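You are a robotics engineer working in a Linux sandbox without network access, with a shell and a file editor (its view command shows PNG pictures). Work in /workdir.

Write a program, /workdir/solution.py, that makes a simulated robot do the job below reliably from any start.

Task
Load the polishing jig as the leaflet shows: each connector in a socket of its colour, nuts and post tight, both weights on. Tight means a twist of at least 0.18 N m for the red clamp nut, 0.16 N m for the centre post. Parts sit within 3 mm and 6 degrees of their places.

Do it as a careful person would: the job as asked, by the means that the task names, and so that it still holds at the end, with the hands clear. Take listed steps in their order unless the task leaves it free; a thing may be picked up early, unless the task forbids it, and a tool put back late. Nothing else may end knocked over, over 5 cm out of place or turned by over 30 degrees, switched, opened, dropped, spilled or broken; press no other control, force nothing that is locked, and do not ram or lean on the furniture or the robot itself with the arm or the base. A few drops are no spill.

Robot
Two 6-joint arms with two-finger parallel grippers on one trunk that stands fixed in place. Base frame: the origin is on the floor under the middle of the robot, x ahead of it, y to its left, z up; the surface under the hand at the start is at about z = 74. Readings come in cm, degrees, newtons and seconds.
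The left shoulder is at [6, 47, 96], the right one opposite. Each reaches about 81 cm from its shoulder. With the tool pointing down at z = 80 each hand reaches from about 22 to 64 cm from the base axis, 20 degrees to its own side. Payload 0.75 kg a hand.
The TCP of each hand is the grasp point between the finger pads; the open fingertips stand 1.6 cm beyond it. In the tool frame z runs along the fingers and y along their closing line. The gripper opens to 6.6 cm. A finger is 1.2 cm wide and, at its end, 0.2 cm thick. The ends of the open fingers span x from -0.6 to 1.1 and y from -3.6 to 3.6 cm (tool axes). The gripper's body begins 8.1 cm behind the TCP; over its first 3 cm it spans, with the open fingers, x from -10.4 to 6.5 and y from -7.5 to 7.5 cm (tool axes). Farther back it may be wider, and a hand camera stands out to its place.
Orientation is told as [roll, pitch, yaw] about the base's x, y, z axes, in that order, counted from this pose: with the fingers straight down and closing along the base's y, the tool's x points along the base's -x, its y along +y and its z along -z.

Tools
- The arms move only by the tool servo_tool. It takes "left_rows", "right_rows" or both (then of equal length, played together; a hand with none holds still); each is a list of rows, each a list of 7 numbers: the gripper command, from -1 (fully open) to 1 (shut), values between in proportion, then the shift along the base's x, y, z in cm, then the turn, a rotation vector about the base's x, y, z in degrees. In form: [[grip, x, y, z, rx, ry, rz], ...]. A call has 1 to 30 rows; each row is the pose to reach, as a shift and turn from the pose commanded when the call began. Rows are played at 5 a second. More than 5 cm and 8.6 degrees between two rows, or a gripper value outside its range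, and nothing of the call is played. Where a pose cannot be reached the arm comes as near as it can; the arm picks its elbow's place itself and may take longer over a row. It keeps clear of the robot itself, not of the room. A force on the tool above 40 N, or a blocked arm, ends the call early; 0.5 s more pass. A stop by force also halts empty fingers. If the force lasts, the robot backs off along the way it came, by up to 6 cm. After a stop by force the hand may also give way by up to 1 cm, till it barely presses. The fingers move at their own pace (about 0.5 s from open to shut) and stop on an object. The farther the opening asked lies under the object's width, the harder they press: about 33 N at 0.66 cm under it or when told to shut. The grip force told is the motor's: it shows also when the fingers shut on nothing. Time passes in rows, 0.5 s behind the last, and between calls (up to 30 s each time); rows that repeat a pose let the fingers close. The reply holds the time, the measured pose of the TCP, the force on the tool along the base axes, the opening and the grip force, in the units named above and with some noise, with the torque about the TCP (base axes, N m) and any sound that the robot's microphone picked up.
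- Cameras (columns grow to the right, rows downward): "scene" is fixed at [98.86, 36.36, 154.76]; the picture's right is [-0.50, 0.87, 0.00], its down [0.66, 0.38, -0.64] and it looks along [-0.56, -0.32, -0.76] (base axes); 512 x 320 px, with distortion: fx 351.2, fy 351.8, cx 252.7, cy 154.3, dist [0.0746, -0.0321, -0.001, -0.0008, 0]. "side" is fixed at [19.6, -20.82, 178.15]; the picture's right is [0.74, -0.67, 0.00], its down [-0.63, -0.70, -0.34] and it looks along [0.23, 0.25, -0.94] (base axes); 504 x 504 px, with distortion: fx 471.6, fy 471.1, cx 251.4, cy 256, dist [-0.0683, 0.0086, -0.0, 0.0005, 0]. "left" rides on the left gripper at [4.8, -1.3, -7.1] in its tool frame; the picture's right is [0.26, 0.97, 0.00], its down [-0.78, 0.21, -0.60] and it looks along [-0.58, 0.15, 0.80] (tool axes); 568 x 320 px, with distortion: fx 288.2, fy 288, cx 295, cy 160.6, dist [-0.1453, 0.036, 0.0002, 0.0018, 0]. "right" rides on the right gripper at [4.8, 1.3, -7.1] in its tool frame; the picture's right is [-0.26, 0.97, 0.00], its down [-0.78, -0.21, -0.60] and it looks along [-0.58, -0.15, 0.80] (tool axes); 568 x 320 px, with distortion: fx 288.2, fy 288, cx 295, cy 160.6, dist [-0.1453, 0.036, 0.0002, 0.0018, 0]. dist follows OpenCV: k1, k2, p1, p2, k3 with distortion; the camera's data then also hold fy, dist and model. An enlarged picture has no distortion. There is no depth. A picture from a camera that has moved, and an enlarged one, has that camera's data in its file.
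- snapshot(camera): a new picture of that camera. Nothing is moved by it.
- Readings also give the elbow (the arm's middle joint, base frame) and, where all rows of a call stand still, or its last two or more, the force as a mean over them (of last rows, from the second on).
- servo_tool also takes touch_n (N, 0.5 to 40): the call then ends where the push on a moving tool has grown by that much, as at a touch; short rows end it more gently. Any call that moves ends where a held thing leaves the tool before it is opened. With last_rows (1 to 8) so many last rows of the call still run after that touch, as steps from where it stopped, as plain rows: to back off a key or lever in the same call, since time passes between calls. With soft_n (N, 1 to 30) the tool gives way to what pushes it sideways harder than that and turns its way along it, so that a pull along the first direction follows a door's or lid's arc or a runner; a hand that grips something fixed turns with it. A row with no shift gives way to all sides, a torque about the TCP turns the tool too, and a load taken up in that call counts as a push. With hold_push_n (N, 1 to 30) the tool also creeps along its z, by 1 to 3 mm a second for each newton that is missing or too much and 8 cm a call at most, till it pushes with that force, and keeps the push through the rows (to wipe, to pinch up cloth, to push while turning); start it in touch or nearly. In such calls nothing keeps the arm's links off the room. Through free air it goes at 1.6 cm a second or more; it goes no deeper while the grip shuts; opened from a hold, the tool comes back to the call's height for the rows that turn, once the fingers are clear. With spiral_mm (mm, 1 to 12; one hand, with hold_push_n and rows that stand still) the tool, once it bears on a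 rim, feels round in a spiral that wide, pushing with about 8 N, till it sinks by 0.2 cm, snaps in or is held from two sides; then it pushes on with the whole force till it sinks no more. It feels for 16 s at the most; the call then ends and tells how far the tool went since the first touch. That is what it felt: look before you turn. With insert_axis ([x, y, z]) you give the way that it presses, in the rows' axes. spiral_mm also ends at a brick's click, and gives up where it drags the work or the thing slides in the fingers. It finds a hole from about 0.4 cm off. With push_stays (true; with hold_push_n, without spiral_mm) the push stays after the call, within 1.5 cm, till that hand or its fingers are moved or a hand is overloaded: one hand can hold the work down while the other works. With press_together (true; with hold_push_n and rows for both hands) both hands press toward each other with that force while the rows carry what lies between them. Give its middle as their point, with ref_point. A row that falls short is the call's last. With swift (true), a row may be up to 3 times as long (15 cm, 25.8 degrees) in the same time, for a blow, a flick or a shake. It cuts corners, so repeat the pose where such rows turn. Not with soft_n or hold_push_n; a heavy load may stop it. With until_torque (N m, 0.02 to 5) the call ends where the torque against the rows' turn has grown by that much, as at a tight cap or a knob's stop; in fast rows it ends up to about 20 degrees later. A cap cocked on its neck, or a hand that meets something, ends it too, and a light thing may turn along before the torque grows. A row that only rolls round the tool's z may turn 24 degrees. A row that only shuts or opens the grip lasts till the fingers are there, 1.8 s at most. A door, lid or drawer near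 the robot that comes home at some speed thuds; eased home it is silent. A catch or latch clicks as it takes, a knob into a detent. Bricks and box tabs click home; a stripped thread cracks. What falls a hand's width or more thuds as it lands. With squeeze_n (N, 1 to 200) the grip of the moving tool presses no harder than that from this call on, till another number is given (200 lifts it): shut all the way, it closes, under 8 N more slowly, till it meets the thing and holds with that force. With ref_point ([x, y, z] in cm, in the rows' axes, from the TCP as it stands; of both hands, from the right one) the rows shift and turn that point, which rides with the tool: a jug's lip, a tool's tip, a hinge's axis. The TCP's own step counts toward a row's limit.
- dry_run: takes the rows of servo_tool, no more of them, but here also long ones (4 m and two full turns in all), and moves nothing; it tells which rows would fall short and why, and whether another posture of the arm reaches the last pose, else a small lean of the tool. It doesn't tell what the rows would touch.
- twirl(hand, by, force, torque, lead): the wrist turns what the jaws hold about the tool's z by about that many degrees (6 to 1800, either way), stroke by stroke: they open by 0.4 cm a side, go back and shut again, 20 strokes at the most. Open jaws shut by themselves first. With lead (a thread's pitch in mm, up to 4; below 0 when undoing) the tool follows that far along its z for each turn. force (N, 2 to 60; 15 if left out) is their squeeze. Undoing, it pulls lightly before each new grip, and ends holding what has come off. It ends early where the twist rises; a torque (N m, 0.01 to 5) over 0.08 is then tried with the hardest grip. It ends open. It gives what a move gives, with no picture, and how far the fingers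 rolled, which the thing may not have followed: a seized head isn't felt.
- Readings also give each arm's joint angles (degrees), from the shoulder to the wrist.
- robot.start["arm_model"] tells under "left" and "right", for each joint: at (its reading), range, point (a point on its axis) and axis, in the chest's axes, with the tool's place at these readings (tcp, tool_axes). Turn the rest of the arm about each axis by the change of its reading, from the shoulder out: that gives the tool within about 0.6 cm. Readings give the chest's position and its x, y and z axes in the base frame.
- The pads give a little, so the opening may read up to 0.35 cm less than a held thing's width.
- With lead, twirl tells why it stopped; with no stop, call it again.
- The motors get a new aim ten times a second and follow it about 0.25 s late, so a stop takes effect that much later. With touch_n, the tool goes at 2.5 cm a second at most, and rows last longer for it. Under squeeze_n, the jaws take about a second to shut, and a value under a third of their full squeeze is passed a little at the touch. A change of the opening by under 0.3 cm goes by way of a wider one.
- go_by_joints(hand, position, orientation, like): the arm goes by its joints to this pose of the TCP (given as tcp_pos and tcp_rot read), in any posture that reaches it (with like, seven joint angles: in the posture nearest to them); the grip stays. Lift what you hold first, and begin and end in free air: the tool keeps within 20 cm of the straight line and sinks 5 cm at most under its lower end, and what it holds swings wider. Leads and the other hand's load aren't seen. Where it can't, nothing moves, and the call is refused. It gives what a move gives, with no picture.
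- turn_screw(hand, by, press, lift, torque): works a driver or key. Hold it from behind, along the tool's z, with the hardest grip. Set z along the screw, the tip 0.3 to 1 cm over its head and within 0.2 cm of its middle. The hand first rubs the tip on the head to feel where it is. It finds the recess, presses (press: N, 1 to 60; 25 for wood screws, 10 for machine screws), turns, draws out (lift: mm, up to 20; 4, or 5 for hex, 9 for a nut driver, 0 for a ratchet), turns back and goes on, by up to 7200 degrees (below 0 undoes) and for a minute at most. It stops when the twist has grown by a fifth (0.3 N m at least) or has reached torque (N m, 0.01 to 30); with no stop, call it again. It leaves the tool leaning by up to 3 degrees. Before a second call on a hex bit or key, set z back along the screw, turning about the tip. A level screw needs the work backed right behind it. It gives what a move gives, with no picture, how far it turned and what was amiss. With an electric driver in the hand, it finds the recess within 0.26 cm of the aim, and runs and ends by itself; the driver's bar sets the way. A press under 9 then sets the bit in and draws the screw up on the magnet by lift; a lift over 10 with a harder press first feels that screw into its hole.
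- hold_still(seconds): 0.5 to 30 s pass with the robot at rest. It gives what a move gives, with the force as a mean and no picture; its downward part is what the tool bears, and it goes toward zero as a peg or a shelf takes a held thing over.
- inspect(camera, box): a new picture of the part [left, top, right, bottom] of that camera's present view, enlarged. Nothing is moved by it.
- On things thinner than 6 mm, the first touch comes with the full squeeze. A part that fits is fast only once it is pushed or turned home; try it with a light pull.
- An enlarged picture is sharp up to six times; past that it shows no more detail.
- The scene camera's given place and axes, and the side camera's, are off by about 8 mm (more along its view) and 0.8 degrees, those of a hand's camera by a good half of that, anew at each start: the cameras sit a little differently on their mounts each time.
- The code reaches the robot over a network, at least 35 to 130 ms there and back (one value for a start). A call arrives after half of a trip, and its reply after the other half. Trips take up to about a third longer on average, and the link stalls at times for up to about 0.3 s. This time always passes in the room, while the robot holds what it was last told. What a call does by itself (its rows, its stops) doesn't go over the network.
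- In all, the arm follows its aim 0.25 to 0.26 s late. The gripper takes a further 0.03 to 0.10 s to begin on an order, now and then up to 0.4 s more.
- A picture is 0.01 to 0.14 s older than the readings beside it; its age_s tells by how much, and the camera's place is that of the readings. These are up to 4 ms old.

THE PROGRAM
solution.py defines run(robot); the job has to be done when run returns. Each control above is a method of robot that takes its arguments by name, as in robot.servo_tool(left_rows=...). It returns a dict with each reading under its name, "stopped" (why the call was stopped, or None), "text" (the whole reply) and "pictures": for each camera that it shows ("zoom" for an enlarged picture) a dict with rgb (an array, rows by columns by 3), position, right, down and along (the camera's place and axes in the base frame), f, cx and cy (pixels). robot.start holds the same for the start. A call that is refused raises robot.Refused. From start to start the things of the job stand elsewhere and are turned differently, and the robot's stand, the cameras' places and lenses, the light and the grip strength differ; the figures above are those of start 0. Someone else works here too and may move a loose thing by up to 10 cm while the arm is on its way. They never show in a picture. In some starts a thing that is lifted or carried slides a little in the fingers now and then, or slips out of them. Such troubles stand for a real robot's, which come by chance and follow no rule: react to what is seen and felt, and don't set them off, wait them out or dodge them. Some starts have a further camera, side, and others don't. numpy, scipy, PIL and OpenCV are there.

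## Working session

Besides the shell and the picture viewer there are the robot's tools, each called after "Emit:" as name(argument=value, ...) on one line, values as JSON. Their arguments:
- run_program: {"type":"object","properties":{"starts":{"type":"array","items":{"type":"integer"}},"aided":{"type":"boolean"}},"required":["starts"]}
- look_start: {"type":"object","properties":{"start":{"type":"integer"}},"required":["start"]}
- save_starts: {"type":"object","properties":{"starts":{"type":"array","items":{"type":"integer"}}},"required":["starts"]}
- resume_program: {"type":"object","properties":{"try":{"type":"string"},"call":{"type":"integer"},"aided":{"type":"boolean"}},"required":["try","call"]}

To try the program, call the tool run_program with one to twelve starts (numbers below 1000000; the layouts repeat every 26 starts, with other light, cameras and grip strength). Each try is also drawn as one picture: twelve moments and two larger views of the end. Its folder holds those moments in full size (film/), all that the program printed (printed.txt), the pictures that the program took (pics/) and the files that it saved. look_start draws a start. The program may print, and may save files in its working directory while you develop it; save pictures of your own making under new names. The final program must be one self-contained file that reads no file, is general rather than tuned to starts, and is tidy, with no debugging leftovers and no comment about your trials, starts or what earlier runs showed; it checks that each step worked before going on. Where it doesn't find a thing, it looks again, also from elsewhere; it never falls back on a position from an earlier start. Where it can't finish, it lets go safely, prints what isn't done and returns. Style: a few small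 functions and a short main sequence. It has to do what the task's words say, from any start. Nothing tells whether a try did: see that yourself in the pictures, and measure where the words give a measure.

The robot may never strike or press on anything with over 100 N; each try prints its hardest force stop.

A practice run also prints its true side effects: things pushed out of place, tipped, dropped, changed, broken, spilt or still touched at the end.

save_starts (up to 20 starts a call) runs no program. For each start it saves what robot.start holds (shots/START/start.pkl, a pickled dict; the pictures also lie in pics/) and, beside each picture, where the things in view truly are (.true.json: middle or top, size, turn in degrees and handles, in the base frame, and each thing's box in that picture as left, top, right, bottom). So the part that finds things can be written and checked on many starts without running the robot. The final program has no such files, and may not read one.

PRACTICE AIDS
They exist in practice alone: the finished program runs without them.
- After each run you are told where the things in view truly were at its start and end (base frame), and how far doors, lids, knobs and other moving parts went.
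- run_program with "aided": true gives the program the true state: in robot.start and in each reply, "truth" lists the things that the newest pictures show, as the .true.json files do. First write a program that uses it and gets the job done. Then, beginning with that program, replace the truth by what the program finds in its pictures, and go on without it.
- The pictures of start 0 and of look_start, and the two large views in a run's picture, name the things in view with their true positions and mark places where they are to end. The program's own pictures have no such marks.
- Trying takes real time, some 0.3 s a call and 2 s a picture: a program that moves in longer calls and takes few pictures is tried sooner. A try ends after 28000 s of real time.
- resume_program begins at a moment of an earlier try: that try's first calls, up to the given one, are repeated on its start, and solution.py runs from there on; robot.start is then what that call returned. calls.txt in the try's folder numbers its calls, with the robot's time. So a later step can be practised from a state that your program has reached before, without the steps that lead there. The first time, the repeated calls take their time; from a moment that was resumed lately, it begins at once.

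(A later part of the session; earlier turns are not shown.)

```bash
cd /workdir; cat src/i_skills.py src/j_main.py
```

```text
# ---------------------------------------------------------------- taking and leaving parts

PLAY = spread(0.12, 0.12, 0.08, 0.2, 0.2, 0.6)
SLID = spread(0.3, 0.3, 0.03, 0.5, 0.5, 3)
KNOCKED = spread(0.5, 0.5, 0.2, 8, 8, 10)


def locate(hand, part, things):
    """Correct a loose part's pose from a new picture, first that of the rack if it stands in one."""
    rack = part.base
    if rack and not hand.spot(rack, hand.unsure(rack.T) + SLID, things):
        raise Trouble("the rack is not where it was")
    doubt = spread(0.08, 0.08, 0.03, 0.5, 0.5, 2) if rack else hand.unsure(part.T) + SLID
    if not hand.spot(part, doubt, things, KNOCKED):
        raise Trouble("the part is not where it was")


def reach_for(hand, part, grasp, span, things):
    """Shut the fingers on a part with a grasp that follows it. Tells False if it lies too differently for that."""
    planned = part.T
    set_jaws(hand, gape(span))
    travel(hand, grasp() @ BACK, things)
    locate(hand, part, things)
    if norm(gap(part.T, planned) / (0.8, 0.8, 0.8, 8, 8, 8)) > 1:
        return False
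    glide(hand, grasp() @ pose((0, 0, -2.5)))
    if not hand.spot(part, spread(0.05, 0.05, 0.02, 0.3, 0.3, 1), things):
        raise Trouble("the part is not where it was")
    glide(hand, grasp(), 0.6)
    settle(hand, grasp(), pose(TIP))
    set_jaws(hand, 0)
    return True


def let_go(hand):
    """Open the fingers round the load, and draw them back."""
    if hand.held:
        hand.held.T, hand.held = hand.tool @ hand.hold, None
    set_jaws(hand, gape(hand.width))
    glide(hand, hand.tool @ BACK)


def lifts_along(hand, rack, things):
    """Whether the rack is seen hanging on the connector that the hand has just raised from it."""
    swing = lever(rack.T[:3, 3] - hand.held.T[:3, 3])
    doubt = swing @ spread(0.2, 0.2, 0.3, 10, 10, 4) @ swing.T
    return hand.sight(Thing(rack.shape, raised(rack.T, 2.7)), doubt, [t for t in things if t is not rack]).score > 0.6


def pick(hand, part, grip, things):
    """Take a part with that grasp. Tells whether the hand has it; one that lifts its rack along is put back."""
    grips, rack = GRIPS[part.kind], part.base
    hand.width, span = grips.widths[grip[0]], grips.spans[grip[0]]
    if not reach_for(hand, part, lambda: tools_for(part, part.T)[grip], span, things):
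        return False
    if not hand.holds():
        set_jaws(hand, gape(span))
        glide(hand, hand.tool @ BACK)
        return False
    part.T, start = part.T @ spin(2, grips.skews[grip[0]]), hand.tool
    hand.take(part)
    glide(hand, pose(3 * (part.T[:3, 2] if rack else UP)) @ start, 0.6)
    if rack and lifts_along(hand, rack, things):
        glide(hand, start, 0.6)
        let_go(hand)
        part.rest_on(rack)
        return False
    hand.feel(things)
    return True


def set_down(hand, end, things):
    """Leave the load on the table at that pose."""
    part, goal = hand.held, lambda height: raised(end @ inv(hand.hold), height)
    travel(hand, goal(3), things)
    hand.feel(things)
    glide(hand, goal(0.5), 0.6)
    settle(hand, goal(0.4), hand.hold)
    hand.tap(1.2)
    let_go(hand)
    if tilt_of(end) > 95:
        part.T = resting(part, carry(end, GRIPS[part.kind].point), heading_of(end[:, 2]), GRIPS[part.kind].lying)
    if not hand.spot(part, SLID, things, KNOCKED):
        raise Trouble("it did not stay where it was put")
    part.cleared = True


def haul(leg, things):
    """Do a rough leg, after which the part lies in some way near its end."""
    hand, part, grasp = leg.hand, leg.part, lambda T: tools_for(leg.mark, T)[leg.grip]
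    hand.width, way = GRIPS[leg.mark.kind].widths[0], gap(leg.end, leg.mark.T)[:3]
    if not reach_for(hand, part, lambda: grasp(leg.mark.T), hand.width, things):
        return
    if leg.mark.kind == "hook":
        hand.tap(0.6)
        return hand.follow(hand.true.joints(np.array([pose(s * way - UP) @ hand.tool for s in eased(25)])))
    hand.held, hand.hold = part, inv(hand.tool) @ part.T
    glide(hand, raised(hand.tool, 3), 0.6)
    travel(hand, raised(grasp(leg.end), 3), things)
    glide(hand, raised(grasp(leg.end), 0.3), 0.6)
    let_go(hand)


# ---------------------------------------------------------------- fitting parts to the jig

PECKS = [np.zeros(3)] * 3 + [carry(spin(2, 137.5 * k), (0.055 * np.sqrt(k), 0, 0)) for k in range(1, 15)]


class Seat(Thing):
    """Where a part belongs, how far above that it first meets the jig, and whether it is screwed down."""

    def __init__(self, name, kind, jig, local, entry):
        super().__init__(SHAPES[kind], jig.T @ local, kind, jig)
        self.name, self.entry, self.threaded, self.part = name, entry, kind in ("nut", "post"), None


def seats_of(jig):
    """All seats, in the leaflet's order."""
    stations = STATIONS.items()
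    return [*(Seat(f"a {c} connector", c, jig, at @ socket, 1.1) for c, at in stations for socket in SOCKETS),
            *(Seat(f"the bar on the {c} connectors", "bar", jig, raised(at, 2.46), 2.14) for c, at in stations),
            *(Seat(f"the nut at the {c} connectors", "nut", jig, raised(at, 3.26), 0.6) for c, at in stations),
            Seat("the centre post", "post", jig, np.eye(4), 0.6),
            Seat("the lower weight", "weight", jig, pose(UP * 7.78), 3.82),
            Seat("the upper weight", "weight", jig, pose(UP * 9.18), 2.42)]


def sight_jig(hand, jig, things, doubt):
    """Correct the jig's pose to where this hand sees it; by more than the doubt only if much of it is in view."""
    fit = hand.sight(jig, doubt, things)
    step = gap(fit.T, jig.T)
    if fit.score > 0.7 and fit.count > (120 if step @ inv(doubt) @ step < 20 else 400):
        jig.T = fit.T


def approach(hand, goal, jig, things):
    """Come to a tool pose over the jig by way of one, further back, from which the jig is seen."""
    behind = -unit((goal() @ hand.mount)[:3, 2] * (1, 1, 0))
    marks = carry(jig.T, jig.shape.edges[::10, :3])
    for far in range(3, 24, 2):
        T = pose(behind * far + UP * 1.5) @ goal()
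        if hand.true.room(T) > 2 and hand.camera.shows(marks, T @ hand.mount) > 0.8 \
                and leeway(hand, hand.true.joints(T[None]), things) > 0.8:
            travel(hand, T, things)
            sight_jig(hand, jig, things, PLAY + hand.unsure(jig.T))
            break
    travel(hand, goal(), things)
    sight_jig(hand, jig, things, PLAY / 3)


def peck(hand, goal):
    """Hover with the load just over where the goal puts it, and come down lightly."""
    drift = hand.drift()
    over = pose(drift * 0.2 / drift[2]) @ goal
    glide(hand, raised(over, 0.1), 0.6)
    settle(hand, over, hand.hold)
    hand.tap(0.65)


def sink(hand, seat):
    """Press the load down till it stays, and longer if that is half way. Tells how far above its seat that is."""
    above, stalls = lambda: gap(hand.tool @ hand.hold, seat.T)[2], 0
    while stalls < (4 if 0.3 < above() < seat.entry - 0.3 else 2):
        height = above()
        aim = max(height - 0.35 - 0.25 * stalls, -0.3 - 0.2 * stalls)
        hand.trim(raised(seat.T @ inv(hand.hold), aim), hand.hold, FINE, pressing=True)
        stalls = stalls + 1 if height - above() < 0.1 else 0
    return above()


def miss_of(hand, seat, things):
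    """How far beside and how high above its seat the load is seen."""
    hand.feel(things, seat.base)
    miss = gap(hand.tool @ hand.hold, seat.T)
    return norm(miss[:2]), miss[2]


def slides_home(hand, seat, things):
    """Press a load home if it has entered or stands right over its seat. Tells whether it is home."""
    aside, above = miss_of(hand, seat, things)
    return above < seat.entry + np.interp(aside, (0.05, 0.2), (0.08, -0.15)) and sink(hand, seat) < 0.3


def catches(hand, seat, things):
    """Turn a load onto its thread if it stands on the stud. Tells whether it stays there; if not, it is turned free."""
    on_stud = lambda: np.all(np.less(miss_of(hand, seat, things), (0.25, seat.entry + 0.3)))
    if not on_stud():
        return False
    orbit(hand, hand.held, raised(hand.tool, -0.08), -45, 4)
    if on_stud():
        return True
    orbit(hand, hand.held, hand.tool, 60, 4)
    return False


def feel_in(hand, seat, goal, things):
    """Peck round the seat till the load goes on."""
    for aside in PECKS:
        if hand.true.room(goal(seat.entry + 0.9)) < 0.5:
            break
        peck(hand, pose(aside) @ goal(seat.entry))
        if (catches if seat.threaded else slides_home)(hand, seat, things):
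            return
        glide(hand, raised(hand.tool, 0.7), 0.6)
        hand.feel(things, seat.base)
    raise Trouble("it would not go on")


def insert(hand, seat, things):
    """Leave the load on its seat. One that slides out of the fingers there is left for a look to judge."""
    jig, part, goal = seat.base, hand.held, lambda height: raised(seat.T @ inv(hand.hold), height)
    approach(hand, lambda: goal(seat.entry + 0.9), jig, things)
    hand.feel(things, jig)
    try:
        feel_in(hand, seat, goal, things)
    except Trouble:
        if hand.holds():
            raise
    hand.held, seat.part, part.T = None, part, raised(seat.T, seat.entry * seat.threaded)
    part.rest_on(jig)
    let_go(hand)


def gauge(hand, seat, things):
    """How high a seat's part stands over it; None if the part is not seen upright there."""
    part = seat.part
    sight_jig(hand, seat.base, things, PLAY)
    part.T = raised(seat.T, gap(part.T, seat.T)[2])
    views = hand.onlooker.views(seat.base, carry(part.T, part.shape.edges[:, :3]), hand.body() + things)
    fit = hand.sight(part, spread(0.04, 0.04, 0.3, 1.5, 1.5, 2), things, views=views)
    if fit.score < 0.55 or fit.count < 30 or tilt_of(inv(seat.T) @ fit.T) > 5:
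        return None
    part.T = raised(seat.T, gap(fit.T, seat.T)[2])
    return gap(fit.T, seat.T)[2]


def stands(hand, seat, things, highest):
    """Whether a seat's part is seen on it, at most so high, with looks from elsewhere if the first leaves doubt."""
    seen = False
    for turn in (None, -40, 40, 0):
        if turn is not None:
            goal = outlook(hand, seat.T[:3, 3], things, turn, 20, 20)
            if goal is None:
                continue
            travel(hand, goal, things)
        height = gauge(hand, seat, things)
        seen = seen or height is not None
        if height is not None and -0.25 < height < highest:
            return True
    if not (seen and seat.threaded):
        seat.part = None
    return False


# ---------------------------------------------------------------- screwing

# Twists in N m, beyond what the joints' friction shows.
LOADED, TIGHT, HARDEST = 0.08, 0.2, 0.35


def widest_arc(hands, seat, things):
    """Hand and slant for the longest clockwise stroke on a seat's part, and the azimuths where it starts and ends."""
    others, arcs = [thing for thing in things if thing is not seat.part], []
    for hand in hands:
        costs = grasp_costs(hand, seat.part, pose(seat.T[:3, 3]), others)
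        tools = pose(seat.T[:3, 3]) @ GRIPS[seat.kind].poses
        *_, bend, roll = np.moveaxis(hand.true.joints(tools), -1, 0)
        costs[(bend < 18) | (np.abs(roll) > 140) | (hand.true.room(tools) < 2.5)] = np.inf
        worst = np.maximum.accumulate([np.roll(costs, k, axis=0) for k in range(10)])
        worth = np.where(worst < 7, 15 * np.arange(10)[:, None, None] - 4 * worst, -np.inf)
        steps, azimuth, slant = np.unravel_index(worth.argmax(), worth.shape)
        arcs.append((worth.max(), hand, slant, AZIMUTHS[azimuth], AZIMUTHS[azimuth] - 15 * steps))
    worth, *arc = max(arcs, key=lambda arc: arc[0])
    if worth < 0:
        raise Trouble("no room to turn it")
    return arc


def orbit(hand, part, start, angle, pace=6):
    """Turn the tool from a pose about the upright through a part. Tells the twist that it then reads."""
    centre = pose(part.T[:3, 3])
    path = centre @ spin(2, np.linspace(0, angle, int(abs(angle) / pace) + 2)[1:]) @ inv(centre) @ start
    hand.follow(hand.true.joints(path)[np.minimum.accumulate(hand.true.room(path)) > -0.5])
    return hand.reply[hand.name + "_torque"][2]


def stroke(hand, part, grasp, idle, step):
    """Grip a part and turn it clockwise in steps, till it is tight or the arc ends. Tells the twists on the way."""
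    first = azimuth = max(idle) + 15
    settle(hand, grasp(first), pose(TIP), FINE * 2)
    set_jaws(hand, 0)
    if not hand.holds():
        raise Trouble("the fingers missed it")
    twists = []
    while azimuth - step in idle and max(twists, default=0) < HARDEST:
        twists.append(orbit(hand, part, grasp(azimuth), -step) - idle[azimuth - step])
        azimuth -= step
    set_jaws(hand, gape(hand.width))
    part.T = raised(part.T, (azimuth - first) / 3600)
    orbit(hand, part, grasp(azimuth), first - azimuth, 7)
    return twists


def screw(hand, seat, slant, first, last, things):
    """Turn a seat's part down its thread, in small steps near the end, till two strokes find it tight."""
    part, peaks = seat.part, []
    grasp = lambda azimuth: pose(part.T[:3, 3]) @ spin(2, azimuth) @ GRIPS[part.kind].poses[0, slant]
    hand.width = GRIPS[part.kind].widths[0]
    set_jaws(hand, gape(hand.width))
    approach(hand, lambda: grasp(first) @ BACK, seat.base, things)
    glide(hand, grasp(first), 0.8)
    idle = {azimuth - 15: orbit(hand, part, grasp(azimuth), -15) for azimuth in range(first, last, -15)}
    orbit(hand, part, grasp(last), first - last, 7)
    for turned in range(0, 3600, first - last):
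        if turned % 450 < first - last:
            height = gauge(hand, seat, things)
            if height is not None and height > max(seat.entry + 0.15 - turned / 3600, 0.25):
                raise Trouble("it does not go down its thread")
        twists = stroke(hand, part, grasp, idle, 15 if peaks or gap(part.T, seat.T)[2] < 0.09 else first - last)
        peaks = peaks + [max(twists)] if max(twists) > TIGHT or np.mean(twists) > LOADED else []
        if np.greater(peaks, TIGHT).sum() == 2:
            break
    else:
        if len(peaks) < 7:
            raise Trouble("it did not get tight")
        print(f"The fingers slip on {seat.name} at about {max(peaks):.2f} N m.")
    glide(hand, hand.tool @ BACK)


def fasten(hands, hand, seat, things):
    """Screw a seat's part down if it is threaded, and make sure that it sits there."""
    if seat.threaded:
        if not stands(hand, seat, things, seat.entry + 0.2):
            raise Trouble("it is not on its thread")
        hand, *arc = widest_arc(hands, seat, things)
        park([other for other in hands if other is not hand], things)
        screw(hand, seat, *arc, things)
    if not stands(hand, seat, things, 0.25):
        raise Trouble("it does not sit right")
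    seat.part.T = seat.T


# ---------------------------------------------------------------- the job

WANTED = {"leaflet": 1, "rack": 1, "nut rest": 1, "post rest": 1, "weight": 2, "nut": 3, "bar": 3, "post": 1,
          **dict.fromkeys(PLASTIC, 2)}


def clearing_leg(hands, seats, things):
    """A leg that takes a part out of the way or brings it within reach, if one has to be."""
    loose = [part for part in things if part.kind in GRIPS and not part.base and not part.cleared]
    for part in sorted(loose, key=lambda part: -part.shape.high[2]):
        leg = None
        if hardship(hands, part, things) == HOPELESS:
            leg = rough_plan(hands, part, things)
        elif in_the_way(hands, part, seats, things):
            leg = plan(hands, part, next(seat for seat in seats if seat.kind == part.kind), things, (1, 3))
        if leg and np.isfinite(leg.cost):
            return leg
        part.cleared = True
    return None


def next_leg(hands, seat, things):
    """The next leg of the part that is easiest to bring to a seat: straight, with stopovers or roughly.

    Parts that cannot be reached are forgotten, so that they are looked for anew.
    """
    parts = [part for part in things if part.kind == seat.kind and part.base is not seat.base]
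    if not parts:
        raise Trouble("no such part was found")
    for planner, limit in ((lambda part: plan(hands, part, seat, things, (0, 0)), DETOUR + 3),
                           (lambda part: plan(hands, part, seat, things), np.inf),
                           (lambda part: rough_plan(hands, part, things), np.inf)):
        leg = min(map(planner, parts), key=lambda leg: leg.cost)
        if leg.cost < limit:
            return leg
    things[:] = [thing for thing in things if thing not in parts]
    raise Trouble("no way to reach it")


def clear_off(hands, things):
    """Put down what the hands hold, and take them out of the way."""
    for hand in hands:
        with suppress(Trouble):
            if hand.held and hand.holds():
                glide(hand, raised(hand.tool, 6))
                hand.swing(hand.joints)
                set_down(hand, nearest_stopover(hand, things), things)
        hand.held = None
        with suppress(Trouble):
            if leeway(hand, hand.joints[None], things) < 3:
                let_go(hand)
        with suppress(Trouble):
            park([hand], things)
        with suppress(Trouble):
            hand.swing(hand.told.joints(parking(hand)))


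def recover(hands, part, things):
    """Clear off, forget where a part was, along with its rack if it stood in one, and look for it anew."""
    clear_off(hands, things)
    wanted = {kind: count if kind in GRIPS else sum(thing.kind == kind for thing in things)
              for kind, count in WANTED.items()}
    if part:
        gone = part.base if part.base and part.base.kind == "rack" else part
        things[:] = [thing for thing in things if gone not in (thing, thing.base)]
    with suppress(Trouble):
        take_stock(hands, things, wanted)


def carry_out(hands, leg, seat, things):
    """Move a part by one leg, which may end on the seat."""
    park([hand for hand in hands if hand is not leg.hand], things)
    if leg.mark:
        haul(leg, things)
        recover(hands, leg.part, things)
    elif pick(leg.hand, leg.part, leg.grip, things):
        if norm(gap(leg.end, seat.T)[:3]) > 0.1:
            set_down(leg.hand, leg.end, things)
        else:
            seat.T = leg.end
            insert(leg.hand, seat, things)


def fill(hands, seats, things):
    """Bring a part to the first of the open seats and fasten it, by as many legs and tries as it takes."""
    hand, seat, troubles = hands[0], seats[0], Counter()
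    for _ in range(20):
        part = seat.part
        try:
            if not part:
                leg = clearing_leg(hands, seats, things) or next_leg(hands, seat, things)
                hand, part = leg.hand, leg.part
                carry_out(hands, leg, seat, things)
            if seat.part:
                return fasten(hands, hand, seat, things)
        except Trouble as trouble:
            troubles[str(trouble)] += 1
            if troubles[str(trouble)] > 5:
                raise
            print(f"Trouble with {seat.name}: {trouble}.")
            recover(hands, None if seat.part else part, things)
    raise Trouble("it did not work in several tries")


def get_ready(hands, things):
    """Find the jig and all other things, and teach the arms. Tells the jig."""
    for hand in hands:
        hand.swing(hand.told.joints(parking(hand)))
    jig = find_jig(hands)
    things.append(jig)
    hands[0].onlooker.views(jig, jig.T[None, :3, 3], things)
    take_stock(hands, things, WANTED)
    for hand in hands:
        study(hand, jig, things, LOW_LOOKS, TABLE)
    return jig


def run(robot):
    onlooker = Onlooker(robot)
    hands, things, seats = [Hand(robot, name, onlooker) for name in ("left", "right")], [STAND], []
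    try:
        seats = seats_of(get_ready(hands, things))
        while seats:
            fill(hands, seats, things)
            seats.pop(0)
        print("The jig is loaded.")
    except Exception as trouble:
        print(f"Stopped: {trouble}. Not done: {', '.join(seat.name for seat in seats) or 'the whole job'}.")
    clear_off(hands, things)
```

```bash
cd /workdir; cat src/h_survey.py
```

```text
# ---------------------------------------------------------------- finding things on the table

LOOKOUTS = [(25, 20, 30), (40, 10, -30), (30, 45, 75), (45, 25, -15), (25, 55, 75), (40, 30, -30), (25, 5, -15)]
TURNS = (0, 22, -22)

# What gives a thing away: its kind, a patch's tint, length and width, the height on the thing's axis where
# the patch's middle lies, and the ways it may rest (heading from the patch's long side, tilt, roll).
FLAT = [(0, 0, 0)]
SIGNS = [("jig", "white", (9.5, 16), (8, 15), 0, FLAT),
         ("rack", "white", (11, 15), (7.5, 11), 0.6, FLAT),
         ("nut rest", "white", (15, 18.5), (4, 7), 0.6, FLAT),
         ("post rest", "white", (4.3, 6.3), (4, 6), 0.6, FLAT),
         ("weight", "gold", (3.9, 6), (3.3, 5.5), 1.2, FLAT),
         ("weight", "white", (4.2, 5.3), (4, 5.1), 1.3, FLAT),
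         ("weight", "odd", (5, 7), (4.6, 6), 0.8, FLAT),
         ("nut", "red", (1.9, 5.5), (1.3, 3.6), 2, [*FLAT, (0, 180, 0), *product(range(0, 360, 60), [75], [0])]),
         ("bar", "black", (4.5, 7.5), (0.8, 3.4), 0.4, [*FLAT, (90, 90, 90)]),
         ("post", "white", (2, 4.2), (1.7, 3.6), 7.7, FLAT),
         ("post", "odd", (7, 14), (0.8, 4), 5.8, [(0, 85, 0), (180, 85, 0)]),
         ("post", "odd", (5, 25), (1.2, 5), 0, FLAT),
         *[(colour, colour, (0.7, 3.8), (0.5, 1.8), 1.3, [*product((0, 45, 90, 135), [0], [0]),
                                                          *product((0, 180), [90], (0, 90))]) for colour in PLASTIC]]


def tints(rgb):
    """Masks of a picture's colours, with the green mat as the measure of brightness and cast."""
    rgb = cv2.GaussianBlur(rgb, (0, 0), 0.7)
    hue, saturation, value = cv2.split(cv2.cvtColor(rgb, cv2.COLOR_RGB2HSV))
    green = (np.abs(hue - 150) < 17) & (saturation > 0.35) & (value > 0.15)
    mat = np.median(rgb[green], axis=0) if green.mean() > 0.02 else GREEN
    rgb = (rgb / mat * GREEN / GREEN[1]).astype(np.float32)
    hue, saturation, value = cv2.split(cv2.cvtColor(rgb, cv2.COLOR_RGB2HSV))
    vivid, yellow = (saturation > 0.42) & (value > 0.3), (np.abs(hue - 48) < 22) & (value > 0.55)
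    return {"red": vivid & (np.abs(hue - 180) > 160), "blue": vivid & (np.abs(hue - 232) < 22),
            "teal": vivid & (np.abs(hue - 186) < 17), "black": (value < 0.55) & (saturation * value < 0.17),
            "gold": yellow & (saturation > 0.25), "beige": yellow & (saturation > 0.14),
            "white": (saturation < 0.25) & (value > 0.85), "odd": ~green | (np.abs(value - 1) > 0.25)}


def disc(radius):
    return cv2.getStructuringElement(cv2.MORPH_ELLIPSE, (2 * radius + 1,) * 2)


def grown(mask, radius):
    return cv2.dilate(mask.astype(np.uint8), disc(radius)) > 0


class Overview:
    """A wide picture in which the known things are set apart from the new."""

    def __init__(self, eye, things, points=None):
        self.eye, self.view = eye, eye.view(points)
        self.tints = tints(self.view.rgb)
        self.grid = np.dstack(np.meshgrid(*map(np.arange, self.view.size)))
        self.hidden = grown(self.expect(eye.body()[:1])[1], 6)
        self.hidden[[0, -1]] = self.hidden[:, [0, -1]] = True
        self.explain(things)

    def expect(self, things):
        """The picture that these things would give, and where they would be in it."""
        coarse = self.grid[::2, ::2]
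        _, colour, which = render(self.view, things, coarse.reshape(-1, 2) + 0.5)
        layers = np.c_[colour, which >= 0].astype(np.float32).reshape(*coarse.shape[:2], 4)
        layers = cv2.resize(layers, self.view.size.tolist(), interpolation=cv2.INTER_NEAREST)
        return layers[..., :3], layers[..., 3] > 0

    def explain(self, things):
        """Keep, of each tint, what the known things do not account for."""
        colour, _ = self.expect(things)
        anything = np.isnan(colour[..., 0]) | self.expect([t for t in things if t.kind in ("leaflet", "stand")])[1]
        known = tints(np.nan_to_num(colour))
        self.new = {tint: mask & ~grown(known[tint] | anything, 4) for tint, mask in self.tints.items()}

    def patches(self, tint, level, smooth):
        """Whole patches of a tint as they would lie at a level: outline, pose of the middle, length and width."""
        filled = np.zeros(self.hidden.shape, np.uint8)
        outlines = lambda mask: cv2.findContours(mask, cv2.RETR_EXTERNAL, cv2.CHAIN_APPROX_NONE)[0]
        cv2.drawContours(filled, outlines((self.new[tint] & ~self.hidden).astype(np.uint8)), -1, 1, -1)
        rim = grown(self.hidden, 1)
        for outline in outlines(cv2.morphologyEx(filled, cv2.MORPH_OPEN, disc(smooth))):
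            pixels = outline[:, 0]
            (x, y), (a, b), angle = cv2.minAreaRect(self.view.on_level(pixels, level)[:, :2].astype(np.float32))
            if 21 < x < 82 and abs(y) < 58 and rim[pixels[:, 1], pixels[:, 0]].mean() < 0.12:
                yield outline, pose((x, y, level)) @ spin(2, angle + 90 * (b > a)), max(a, b), min(a, b)

    def leaflets(self):
        """Poses of the leaflet, from the lower edge of a large white patch and either end of it."""
        table = self.view.on_level(self.grid, TABLE)
        sheet = self.new["white"] & ~self.hidden & (table[..., 0] < 85) & (np.abs(table[..., 1]) < 45)
        for outline in cv2.findContours(sheet.astype(np.uint8), cv2.RETR_EXTERNAL, cv2.CHAIN_APPROX_NONE)[0]:
            points = table[outline[:, 0, 1], outline[:, 0, 0], :2].astype(np.float32)
            if cv2.contourArea(points) > 170:
                corners = cv2.approxPolyDP(cv2.convexHull(points), 0.7, True)[:, 0]
                sides = [(a, b) for a, b in zip(corners, np.roll(corners, -1, axis=0)) if a[1] - b[1] > 10]
                if sides:
                    a, b = min(sides, key=lambda side: abs(side[0][0] - side[1][0]) / (side[0][1] - side[1][1]))
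                    turn = spin(2, heading_of(a - b) - 90)
                    yield [pose((*end, TABLE)) @ turn @ pose((0, y, 0)) for end, y in ((a, -21), (b, 21))]

    def guesses(self, kind):
        """For each patch that might be a thing of that kind, the poses it could have."""
        if kind == "leaflet":
            yield from self.leaflets()
        for _, tint, lengths, widths, height, rests in (sign for sign in SIGNS if sign[0] == kind):
            marks = [spin(2, a) @ spin(1, b) @ spin(2, c) @ pose(-UP * height) for a, b, c in rests]
            levels = [-height_of(SHAPES[kind], mark) for mark in marks]
            for outline, T, length, width in self.patches(tint, levels[0], 4 if tint == "white" else 1):
                if lengths[0] < length < lengths[1] and widths[0] < width < widths[1]:
                    if kind == "jig":
                        T = self.toward_blue(outline, T)
                    elif height == 0:
                        T = T @ pose((np.sign(carry(inv(T), self.view.T[:3, 3])[0]) * (length / 2 - 1), 0, 0))
                    if T is not None:
                        yield [self.slid(T, level - levels[0]) @ mark for mark, level in zip(marks, levels)]

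    def toward_blue(self, outline, T):
        """The pose of the jig's plate with this outline, turned to its blue sockets."""
        inside = cv2.fillConvexPoly(np.zeros(self.hidden.shape, np.uint8), cv2.convexHull(outline), 1)
        blue = self.view.on_level(self.grid[self.tints["blue"] & grown(inside, 4)], PLATE_TOP + 0.8)
        if len(blue) < 20 or self.tints["black"][grown(inside, 6) & (inside == 0)].mean() < 0.4:
            return None
        (x, y), _ = cv2.minEnclosingCircle(self.view.on_level(outline[:, 0], PLATE_TOP)[:, :2].astype(np.float32))
        return pose((x, y, PLATE_TOP)) @ spin(2, heading_of((blue.min(axis=0) + blue.max(axis=0)) / 2 - (x, y, 0)))

    def slid(self, T, height):
        """T moved along the line of sight till it is so much higher."""
        ray = self.view.T[:3, 3] - T[:3, 3]
        return pose(ray * height / ray[2]) @ T

    def rested(self, shape, T, things):
        """T moved along the line of sight till the shape rests on the table or on what lies there."""
        T = self.slid(T, -height_of(shape, T))
        poses = np.array([self.slid(T, height) for height in np.arange(0, 3.5, 0.1)])
        points, free = carry(poses, shape.skin), np.ones(len(poses), bool)
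        for thing in things:
            if thing.kind in ("jig", "rack", "nut rest", "post rest"):
                free &= thing.shape.clearance(carry(inv(thing.T), points)).min(axis=1) > -0.09
        return poses[free.argmax()]

    def identify(self, kind, guesses, things):
        """The fit of a thing of that kind to a close picture, if one of the guesses leads to a good one."""
        eye, shape, loose = self.eye, SHAPES[kind], kind in GRIPS
        guesses = [self.rested(shape, T, things) if loose else T for T in guesses]
        view = eye.view(np.concatenate([carry(T, shape.edges[:, :3]) for T in guesses]), 1.2)
        unsure = eye.unsure(guesses[0]).diagonal()
        ray = gap(self.slid(guesses[0], 1), guesses[0])
        doubt = spread(0.35, 0.35, 0.02, *np.sqrt(unsure[3:5]), 5) + np.outer(ray, ray) * (unsure[2] + 0.04)
        others, askew = eye.body()[:1] + things, spread(0.2, 0.2, 0, 12, 12, 15) if loose else None
        fits = [find([view], shape, T, doubt, others, loose=askew) for T in guesses]
        fit = max(fits, key=lambda fit: fit.score * fit.count ** 0.25)
        if fit.score < (0.7 if kind in PLASTIC else 0.62 if loose else 0.55) or fit.count < 60:
            return None
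        if loose:
            fit.T = self.rested(shape, fit.T, things)
        return fit


def connectors_in(rack, hand, things):
    """The connectors newly seen in a rack, each known by the colour that shows where its body should be."""
    points, found = carry(rack.T, rack.shape.skin), []
    in_view = hand.camera.shows(points, hand.tool @ hand.mount) > 0.8
    if not (in_view and hand.spot(rack, hand.unsure(rack.T) + SLID, things)):
        return found
    view = hand.view(points, 3)
    masks, dummies = tints(view.rgb), [Thing(SHAPES["blue"], rack.T @ holder) for holder in HOLDERS]
    pixels = np.dstack(np.meshgrid(*(np.arange(0, n, 2) for n in view.size))).reshape(-1, 2)
    _, colour, which = render(view, [*dummies, rack, *hand.body()[:1]], pixels)
    for k, dummy in enumerate(dummies):
        x, y = pixels[(which == k) & ~np.isnan(colour[:, 0])].T
        shares = {name: masks["gold" if name == "beige" else name][y, x].sum() for name in PLASTIC}
        name = max(shares, key=shares.get)
        if shares[name] > 0.2 * len(x) + 5 and is_new(name, dummy.T, things):
            found.append(Thing(SHAPES[name], dummy.T, name, rack))
    return found


def is_new(kind, T, things):
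    return all(norm(gap(T, thing.T)[:3]) > 1.5 for thing in things if thing.kind == kind)


def lookouts(hand, things, turn):
    """Take a hand from one high place to the next, turned so far from its usual heading, and give the overviews."""
    set_jaws(hand, OPEN)
    for x, y, heading in LOOKOUTS:
        travel(hand, pose((x, -y * hand.side, 106)) @ spin(2, (heading + turn) * hand.side) @ DOWN, things)
        yield Overview(hand, things)


def overviews(hands, things):
    """Wide pictures by both hands and by the onlooker, in rounds that differ."""
    for turn in TURNS:
        for hand in hands:
            yield from lookouts(hand, things, turn)
            park([hand], things)
        for x, y in product((38, 62), (-34, 0, 34)):
            yield Overview(hands[0].onlooker, things, rectangle(34, 44, TABLE) + (x, y, 0))


def gather(overview, kind, count, things):
    """Add the things of a kind that an overview shows, up to a count in all."""
    for guesses in list(overview.guesses(kind)):
        if sum(thing.kind == kind for thing in things) < count:
            fit = overview.identify(kind, guesses, things)
            if fit and is_new(kind, fit.T, things):
                things.append(Thing(SHAPES[kind], fit.T, kind))
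                overview.explain(things)


def survey(hands, things, wanted):
    """Look over the table till it holds the wanted number of things of each kind."""
    missing = lambda: {kind for kind in wanted if sum(thing.kind == kind for thing in things) < wanted[kind]}
    for overview in overviews(hands, things) if missing() else ():
        for kind in wanted:
            if kind in missing() and (overview.eye in hands or kind in GRIPS):
                gather(overview, kind, wanted[kind], things)
            if kind == "rack" and overview.eye in hands and missing() & set(PLASTIC):
                for rack in [thing for thing in things if thing.kind == kind]:
                    things += connectors_in(rack, overview.eye, things)
                overview.explain(things)
        if not missing():
            break
    park(hands, things)


def take_stock(hands, things, wanted):
    """Find the wanted things: first the leaflet and the rack, whose colours could be taken for those of loose parts."""
    for kinds in (["leaflet"], ["rack"], wanted):
        survey(hands, things, {kind: wanted[kind] for kind in kinds})


# ---------------------------------------------------------------- teaching the arms their errors

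HIGH_LOOKS = [(0, 15, 30, 0), (-45, 15, 30, 0), (0, 15, 28, -35), (0, 15, 28, 35), (45, 20, 30, 0)]
LOW_LOOKS = [(0, 25, 19, 0), (-50, 25, 19, 0), (-25, 15, 18, -30), (25, 15, 18, 30), (55, 25, 19, 0), (20, 45, 19, 0)]


def study(hand, jig, things, looks, floor):
    """Look at the jig from several sides, learning from each look."""
    for turn, slant, far, roll in looks:
        goal = outlook(hand, jig.T[:3, 3], things, turn * hand.side, slant, far, roll, floor)
        if goal is not None:
            travel(hand, goal, things)
            fit = hand.sight(jig, hand.unsure(jig.T), things, spread(0.5, 0.5, 0.5, 1, 1, 1))
            if fit.score > 0.75 and fit.count > 200:
                hand.learn(fit, jig)
    travel(hand, parking(hand), things)


def first_sight(hand):
    """Find the camera's mount, and then the jig as the untaught arm sees it."""
    mounted = False
    for turn in TURNS:
        for overview in lookouts(hand, [STAND], turn):
            if not mounted and hand.find_mount():
                mounted, overview = True, Overview(hand, [STAND])
            for guesses in overview.guesses("jig") if mounted else ():
                fit = overview.identify("jig", guesses, [])
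                if fit and fit.score > 0.8:
                    return fit
    raise Trouble("the jig was not found")


def find_jig(hands):
    """Find the jig and teach both arms on it, so that they agree on where things are."""
    jig = None
    for hand in hands:
        fit = first_sight(hand)
        jig = jig or Thing(SHAPES["jig"], pose((*fit.T[:2, 3], PLATE_TOP)) @ spin(2, heading_of(fit.T[:, 0])), "jig")
        hand.learn(fit, jig)
        study(hand, jig, [STAND, jig], HIGH_LOOKS, TABLE + 17)
        if len(hand.lessons) < 4:
            raise Trouble("the jig was not seen well")
        if hand is hands[0]:
            x, y, _, _, _, turn = hand.true.errors[14:]
            jig.T = hand.told.foot @ spin(2, -turn) @ pose((-x, -y, 0)) @ inv(hand.told.foot) @ jig.T
            hand.refit(jig)
    return jig
```

```bash
cd /workdir; cat tmp/mont_pics.py; ls runs/037_start149/pics | wc -l; python3 tmp/mont_pics.py 037_start149 'range(380,433)' 5; ls runs/037_start149; cat src/e_eye.py src/b_models.py
```

```text
import sys,cv2,numpy as np,glob,os
run=sys.argv[1]; ids=eval(sys.argv[2]); cols=int(sys.argv[3]) if len(sys.argv)>3 else 4
have=sorted(int(os.path.basename(p).split('_')[0]) for p in glob.glob(f'/workdir/runs/{run}/pics/*_zoom.png'))
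ids=[i for i in have if i in set(ids)]
W,H=1600//cols,int(1600//cols*.75); tiles=[]
for i in ids:
    im=cv2.imread(f'/workdir/runs/{run}/pics/{i:03d}_zoom.png'); s=min(W/im.shape[1],H/im.shape[0]); im=cv2.resize(im,None,fx=s,fy=s,interpolation=cv2.INTER_AREA)
    t=np.zeros((H,W,3),np.uint8); t[:im.shape[0],:im.shape[1]]=im[:H,:W]; cv2.putText(t,str(i),(4,16),0,.6,(0,255,255),2); tiles.append(t)
while len(tiles)%cols: tiles.append(np.zeros((H,W,3),np.uint8))
cv2.imwrite('/workdir/tmp/m.png',np.vstack([np.hstack(tiles[k:k+cols]) for k in range(0,len(tiles),cols)])); print(ids)
390
[381, 382, 383, 387, 388, 390, 396, 404, 405, 411, 412, 415, 416, 419, 420, 422, 429, 430, 432]
calls.txt
film
film.png
pics
printed.txt
solution.py


# ---------------------------------------------------------------- looking

class Camera:
    """Takes enlarged pictures of whatever lies around given points."""

    def __init__(self, robot, name):
        self.robot, self.name = robot, name
        first = robot.start["pictures"][name]
        self.lens = np.array([[first["f"], 0, first["cx"]], [0, first.get("fy", first["f"]), first["cy"]], [0, 0, 1]])
        self.dist, self.size = np.array(first.get("dist", np.zeros(5)), float), np.array(first["rgb"].shape[1::-1])
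        self.T = camera_pose(first)

    def pixels(self, points, T):
        local = carry(inv(T), points)
        flat = np.clip(local[:, :2] / np.maximum(local[:, 2:], 0.5), -1.3, 1.3)
        return cv2.projectPoints(np.insert(flat, 2, 1, axis=1), np.zeros(3), np.zeros(3), self.lens, self.dist)[0][:, 0]

    def shows(self, points, T):
        """The share of the points that a picture from the camera pose T would hold."""
        pixels = self.pixels(points, T)
        return ((pixels > 8) & (pixels < self.size - 8)).all(axis=1).mean()

    def take(self, T, points=None, margin=0.0):
        """A picture of the points, with a margin in cm, or of everything."""
        low, high = np.zeros(2), self.size
        if points is not None:
            pixels = self.pixels(points, T)
            border = margin * self.lens[0, 0] / norm(points.mean(axis=0) - T[:3, 3])
            low = np.clip(pixels.min(axis=0) - border, 0, self.size - 40)
            high = np.clip(pixels.max(axis=0) + border, low + 40, self.size)
        return self.robot.inspect(camera=self.name, box=[int(n) for n in (*low, *high)])["pictures"]["zoom"]


class Onlooker(Camera):
    """The fixed scene camera. It takes its bearings from the jig in each picture."""

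    def __init__(self, robot):
        super().__init__(robot, "scene")
        self.doubt = spread(1.5, 1.5, 0.7, 0.8, 0.8, 2.5)

    def view(self, points, margin=0.0):
        return View(self.take(self.T, points, margin), self.T)

    def body(self):
        return []

    def unsure(self, T):
        return spread(0.3, 0.3, 0.3, 0.5, 0.5, 0.5)

    def views(self, jig, points, things):
        """A new picture of the jig and some points, in a list that is empty if the jig was not made out."""
        view = self.view(np.r_[points, carry(jig.T, jig.shape.edges[:, :3])], 0.3 + 2 * self.doubt[0, 0] ** 0.5)
        fit = find([view], jig.shape, jig.T, self.doubt, [thing for thing in things if thing is not jig], 0.8)
        if fit.score < 0.6 or fit.count < 100:
            return []
        view.T = self.T = jig.T @ inv(fit.T) @ self.T
        self.doubt = spread(0.15, 0.15, 0.1, 0.2, 0.2, 0.6)
        return [view]


class Hand(Arm):
    """An arm with its camera, which teaches it its own errors."""

    def __init__(self, robot, name, onlooker):
        super().__init__(robot, name)
        self.camera, self.onlooker = Camera(robot, name), onlooker
        self.mount = self.told_mount = inv(self.tool) @ self.camera.T
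        self.mounts, self.lessons = [self.told_mount], []
        self.doubt = spread(*Linkage.SIGMAS)
        self.hold, self.width = np.eye(4), 0.0

    def view(self, points=None, margin=0.0):
        """A new picture. The camera's given pose tells the joints of that moment."""
        picture = self.camera.take(self.tool @ self.mount, points, margin)
        self.camera.T = camera_pose(picture)
        self.mounts.append(inv(self.told.tool(self.joints)) @ self.camera.T)
        self.told_mount = nudge(self.told_mount, np.median(gap(np.array(self.mounts), self.told_mount), axis=0))
        self.joints = self.told.joints(self.camera.T @ inv(self.told_mount))
        return View(picture, self.tool @ self.mount)

    def body(self):
        """The fingers, their load and the palm, as things that may hide or hit others."""
        load = [Thing(self.held.shape, self.tool @ self.hold)] if self.held else []
        return [Thing(jaws(round(self.opening, 2)), self.tool), *load, Thing(self.palm, self.tool)]

    def find_mount(self):
        """Where the camera truly sits, from how it sees the open fingers. Tells whether they were found."""
        shape, tool = jaws(round(self.opening, 2)), self.tool
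        view = self.view(carry(tool, shape.edges[:, :3]), 1.5)
        swing = lever(tool[:3, 3] - view.T[:3, 3])
        fit = find([view], shape, self.tool, swing @ spread(0.5, 0.5, 0.6, 0.5, 0.5, 0.5) @ swing.T, enough=1)
        if fit.score > 0.92:
            self.mount = inv(fit.T) @ view.T
        return fit.score > 0.92

    def unsure(self, T):
        """The doubt that the linkage's errors leave about a thing that is seen at T."""
        moved = np.array([Linkage(self.side, self.true.errors + e).tool(self.joints) for e in 0.01 * np.eye(20)])
        slopes = lever(T[:3, 3] - self.tool[:3, 3]) @ gap(moved, self.tool).T / 0.01
        return 2 * slopes @ self.doubt @ slopes.T + spread(0.06, 0.06, 0.06, 0.15, 0.15, 0.15)

    def sight(self, thing, doubt, things, loose=None, views=()):
        """Fit a thing, whose pose has that doubt, to a new picture and any further views."""
        view = self.view(carry(thing.T, thing.shape.edges[:, :3]), 0.7 + 2.5 * np.sqrt(doubt.diagonal()[:3].max()))
        others = [other for other in self.body() + things if other not in (thing, self.held)]
        return find([view, *views], thing.shape, thing.T, doubt, others, loose=loose)

    def spot(self, thing, doubt, things, loose=None):
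        """Correct a thing's pose from a new picture. Tells whether it was there."""
        fit = self.sight(thing, doubt, things, loose)
        if fit.score > 0.4:
            thing.T = fit.T
        return fit.score > 0.4

    def learn(self, fit, jig):
        """Keep this look at the jig as a lesson."""
        trust = inv(fit.doubt + spread(0.02, 0.02, 0.02, 0.05, 0.05, 0.05))
        self.lessons.append((self.camera.T, inv(self.tool) @ fit.T, trust))
        self.refit(jig)

    def refit(self, jig):
        """Fit the linkage's errors to all lessons."""
        cameras, seen, trust = map(np.array, zip(*self.lessons))
        joints, errors = self.told.joints(cameras @ inv(self.told_mount)), self.true.errors
        prior = inv(spread(*Linkage.SIGMAS))
        for turn in range(5):
            misses = np.array([gap(Linkage(self.side, errors + e).tool(joints) @ seen, jig.T)
                               for e in 0.01 * np.eye(21, 20)])
            slopes, miss = (misses[:20] - misses[20]) / 0.01, misses[20]
            weights = trust / (1 + (turn > 1) * np.einsum("ni,nij,nj->n", miss, trust, miss) / 25)[:, None, None]
            pull = np.einsum("kni,nij->knj", slopes, weights).reshape(20, -1)
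            self.doubt = inv(pull @ slopes.reshape(20, -1).T + prior)
            errors = errors - self.doubt @ (pull @ miss.ravel() + prior @ errors)
        self.true = Linkage(self.side, errors)

    def holds(self):
        """Whether the fingers stand as far apart as the load is wide."""
        return abs(self.opening - self.width + 0.12) < 0.2

    def take(self, part):
        """Count a part as the load, which the shut fingers have centred between them."""
        part.rest_on(None)
        self.held, self.hold = part, inv(self.tool) @ part.T
        self.hold[1, 3] -= carry(self.hold, GRIPS[part.kind].point)[1]

    def slip(self, *sigmas):
        """The doubt about the load's pose if it may have slid along and turned about the fingertips' axes so far."""
        axes = lever(self.tool[:3, :3] @ (self.hold[:3, 3] - TIP)) @ np.kron(np.eye(2), self.tool[:3, :3])
        return axes @ spread(*sigmas) @ axes.T

    def fit_load(self, views, others):
        """The load's pose in some views; if it does not fit well, it may have spun about its own axis."""
        firm, loose = self.slip(0.06, 0.04, 0.06, 1.5, 1.5, 1.5), self.slip(0.3, 0.1, 0.3, 5, 8, 6)
        best = None
        for angle in (0, -18, 18, -36, 36):
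            fit = find(views, self.held.shape, self.tool @ self.hold @ spin(2, angle), firm, others, 0.7, loose)
            best = fit if best is None or fit.score > best.score + 0.1 else best
            if best.score > 0.7:
                break
        return best

    def feel(self, things, jig=None):
        """Correct how the load sits in the fingers from a picture of it, and over the jig from the onlooker's too."""
        part = self.held
        if not self.holds():
            raise Trouble("it slipped out")
        points = carry(self.tool @ self.hold, part.shape.edges[:, :3])
        views = [self.view(points, 0.8)]
        part.T, others = self.tool @ self.hold, self.body()[::2] + [thing for thing in things if thing is not part]
        views += self.onlooker.views(jig, points, [*others, part]) if jig else []
        for count in range(len(views), 0, -1):
            fit = self.fit_load(views[:count], others)
            if fit.score > 0.45:
                part.T, self.hold = fit.T, inv(self.tool) @ fit.T
                return


# ---------------------------------------------------------------- the things of the job

GREEN, WHITE = np.array([0.23, 0.5, 0.39]), np.array([0.85, 0.85, 0.83])
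BLACK, RED = np.array([0.14, 0.14, 0.15]), np.array([0.85, 0.1, 0.1])
MIRROR = np.full(3, np.nan)
PLASTIC = {"blue": np.array([0.15, 0.22, 0.8]), "beige": np.array([0.85, 0.73, 0.5]),
           "teal": np.array([0.1, 0.62, 0.62])}

PLATE_TOP = TABLE + 2.2
STATIONS = {colour: spin(2, 120 * k) @ pose((3.8, 0, 0)) @ spin(2, 90) for k, colour in enumerate(PLASTIC)}
SOCKETS = [pose((x, 0, 0)) for x in (-1.9, 1.9)]
HOLDERS = [pose((x, y, 0.6)) for x, y in product((-3.6, 0, 3.6), (-2, 2))]


def rectangle(x, y, z):
    return np.array([(-x, -y, z), (x, -y, z), (x, y, z), (-x, y, z), (-x, -y, z)]) * [0.5, 0.5, 1]


def jig_shape():
    """The plate in its nest; the origin is the middle of its top, with the blue station along x."""
    rim = [carry(spin(2, a), (6.4, 0, 0)) for a in range(30, 391, 60)]
    shape = Shape(0.15).solid([p - UP * z for p in rim[:6] for z in (0, 1.2)], WHITE, False).outline(rim)
    shape.box((15, 15, 1), -2.2, BLACK, edged=False).box((2.4, 19.6, 0.7), -2.2, BLACK, edged=False)
    for colour, station in STATIONS.items():
        for socket in SOCKETS:
            shape.box((1.57, 1.41, 1.1), 0, PLASTIC[colour], station @ socket)
            shape.outline(carry(station @ socket, rectangle(1.19, 1.03, 1.1)), drawn=True)
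        x, y = station[:2, 3]
        shape.round(0.28, 0, 0.28, 3.78, MIRROR, x, y, (False, False)).circle(x, y, 3.87, 0.2, drawn=True)
    return shape.round(0.39, 0, 0.39, 0.5, MIRROR, rims=(False, False))


def rack_shape():
    shape = Shape(0.15).box((12.3, 8.9, 0.6), 0, WHITE)
    for holder in HOLDERS:
        shape.box((1.62, 1.45, 0.8), 0, WHITE * 0.9, holder)
    return shape


def connector_shape(colour):
    shape = Shape(0.07).box((0.917, 0.755, 1.27), 0, colour).box((0.981, 0.811, 1.186), 1.27, colour)
    shape.round(0.265, 2.456, 0.265, 3.27, MIRROR, rims=(False, False))
    shape.round(0.265, 3.27, 0.154, 4.59, MIRROR, rims=(False, False))
    return shape.round(0.154, 4.59, 0.154, 4.6, WHITE, rims=(False, True), sides=False)


def bar_shape():
    shape = Shape(0.1).box((5.6, 1.8, 0.8), 0, BLACK)
    for (x, radius), z in product(((-1.9, 0.345), (0, 0.375), (1.9, 0.345)), (0, 0.8)):
        shape.circle(x, 0, z, radius, drawn=True)
    return shape


def nut_shape():
    shape = Shape(0.09).round(0.79, 0.02, 0.79, 0.22, RED).round(0.54, 0.22, 0.54, 1.87, RED, rims=(False, False))
    return shape.round(1.28, 1.87, 1.28, 2.8, RED).round(1.28, 2.8, 1.2, 2.9, RED, rims=(False, True), sides=False)


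def post_shape():
    shape = Shape(0.12).round(0.89, 0, 0.89, 1.07, MIRROR).round(0.89, 1.07, 0.8, 1.22, MIRROR, rims=(False, True))
    shape.round(0.8, 1.22, 0.8, 6.76, MIRROR, rims=(False, False)).round(1.49, 6.76, 1.49, 7.68, MIRROR)
    shape.round(1.49, 7.68, 1.38, 7.78, WHITE, rims=(False, True), sides=False)
    shape.round(0.48, 7.78, 0.48, 11.25, MIRROR, rims=(False, False))
    return shape.round(0.48, 11.25, 0.28, 11.6, MIRROR, rims=(False, True), sides=False)


def weight_shape():
    shape = Shape(0.14).round(2.39, 0.06, 2.39, 1.32, MIRROR, rims=(True, False))
    shape.round(2.39, 1.32, 2.36, 1.37, MIRROR, rims=(False, True), sides=False)
    return shape.circle(0, 0, 1.37, 0.64, drawn=True).circle(0, 0, 0.06, 0.64, drawn=True)


def board_shape(length, width, pins):
    shape = Shape(0.2).box((length, width, 0.6), 0, WHITE)
    for x, radius, top in pins:
        shape.round(radius, 0.6, radius, top, WHITE, x, rims=(False, False), sides=False)
    return shape


def leaflet_shape():
    """The sheet and its prop; the origin is the middle of its lower edge."""
    face = [(15, -21, 26.6), (0, -21, 0), (0, 21, 0), (15, 21, 26.6)]
    return Shape(0.4).solid(face + [(19, y, z) for _, y, z in face], WHITE, False).outline(face)


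STAND = Thing(Shape(0.5).box((30, 130, 10), 0, BLACK), pose((5, 0, TABLE)), "stand")
SHAPES = {"jig": jig_shape(), "leaflet": leaflet_shape(), "rack": rack_shape(),
          "nut rest": board_shape(16.4, 4.8, [(x, 0.25, 1.3) for x in (-5.8, 0, 5.8)]),
          "post rest": board_shape(5, 5, [(0, 0.35, 1.6)]),
          "bar": bar_shape(), "nut": nut_shape(), "post": post_shape(), "weight": weight_shape(),
          **{name: connector_shape(colour) for name, colour in PLASTIC.items()}}


# ---------------------------------------------------------------- the gripper, in its tool frame

OPEN = 6.6
TIP = np.array([0.34, 0, 1.55])


@cache
def jaws(opening):
    """Both fingers at an opening, which is best rounded to a tenth of a millimetre."""
    tip = np.array([(x, y, TIP[2]) for x in (-0.17, 0.85) for y in (0, 0.16)])
    root = np.array([(-2.35, 0.605, -5.65), (-2.35, 3.0, -5.65), (1.97, 0.437, -3.65), (1.97, 2.27, -3.65)])
    slide = np.array([(x, y, z) for y in (0.5, 2.7)
                      for x, z in ((-2.4, -7.5), (-2.4, -5.6), (2, -3.65), (3.05, -4.8), (3.05, -5.8), (2, -7.5))])
    shape = Shape(0.08)
    for side in (-1, 1):
        ends, starts, carriage = ((part + (0, opening / 2, 0)) * (1, side, 1) for part in (tip, root, slide))
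        shape.solid(np.r_[ends, starts], BLACK, False).solid(carriage, BLACK, False).outline(ends[[0, 2, 3, 1]])
        for k in (0, 2, 3):
            shape.outline([ends[k], ends[k] + (starts[k] - ends[k]) * 3.5 / (ends[k, 2] - starts[k, 2])])
    return shape


def palm_shape(side):
    """Rail, wrist and both cameras."""
    shape = Shape(0.3).box((4.4, 15, 3.2), -10.6, BLACK, edged=False).box((6.5, 7, 13), -23, BLACK, edged=False)
    shape.box((5, 4.6, 4.4), -13.8, BLACK, pose((-7.9, 0, 0)), False)
    return shape.box((4.6, 2.2, 2.2), -8.8, BLACK, pose((4.3, 1.4 * side, 0)), False)
```

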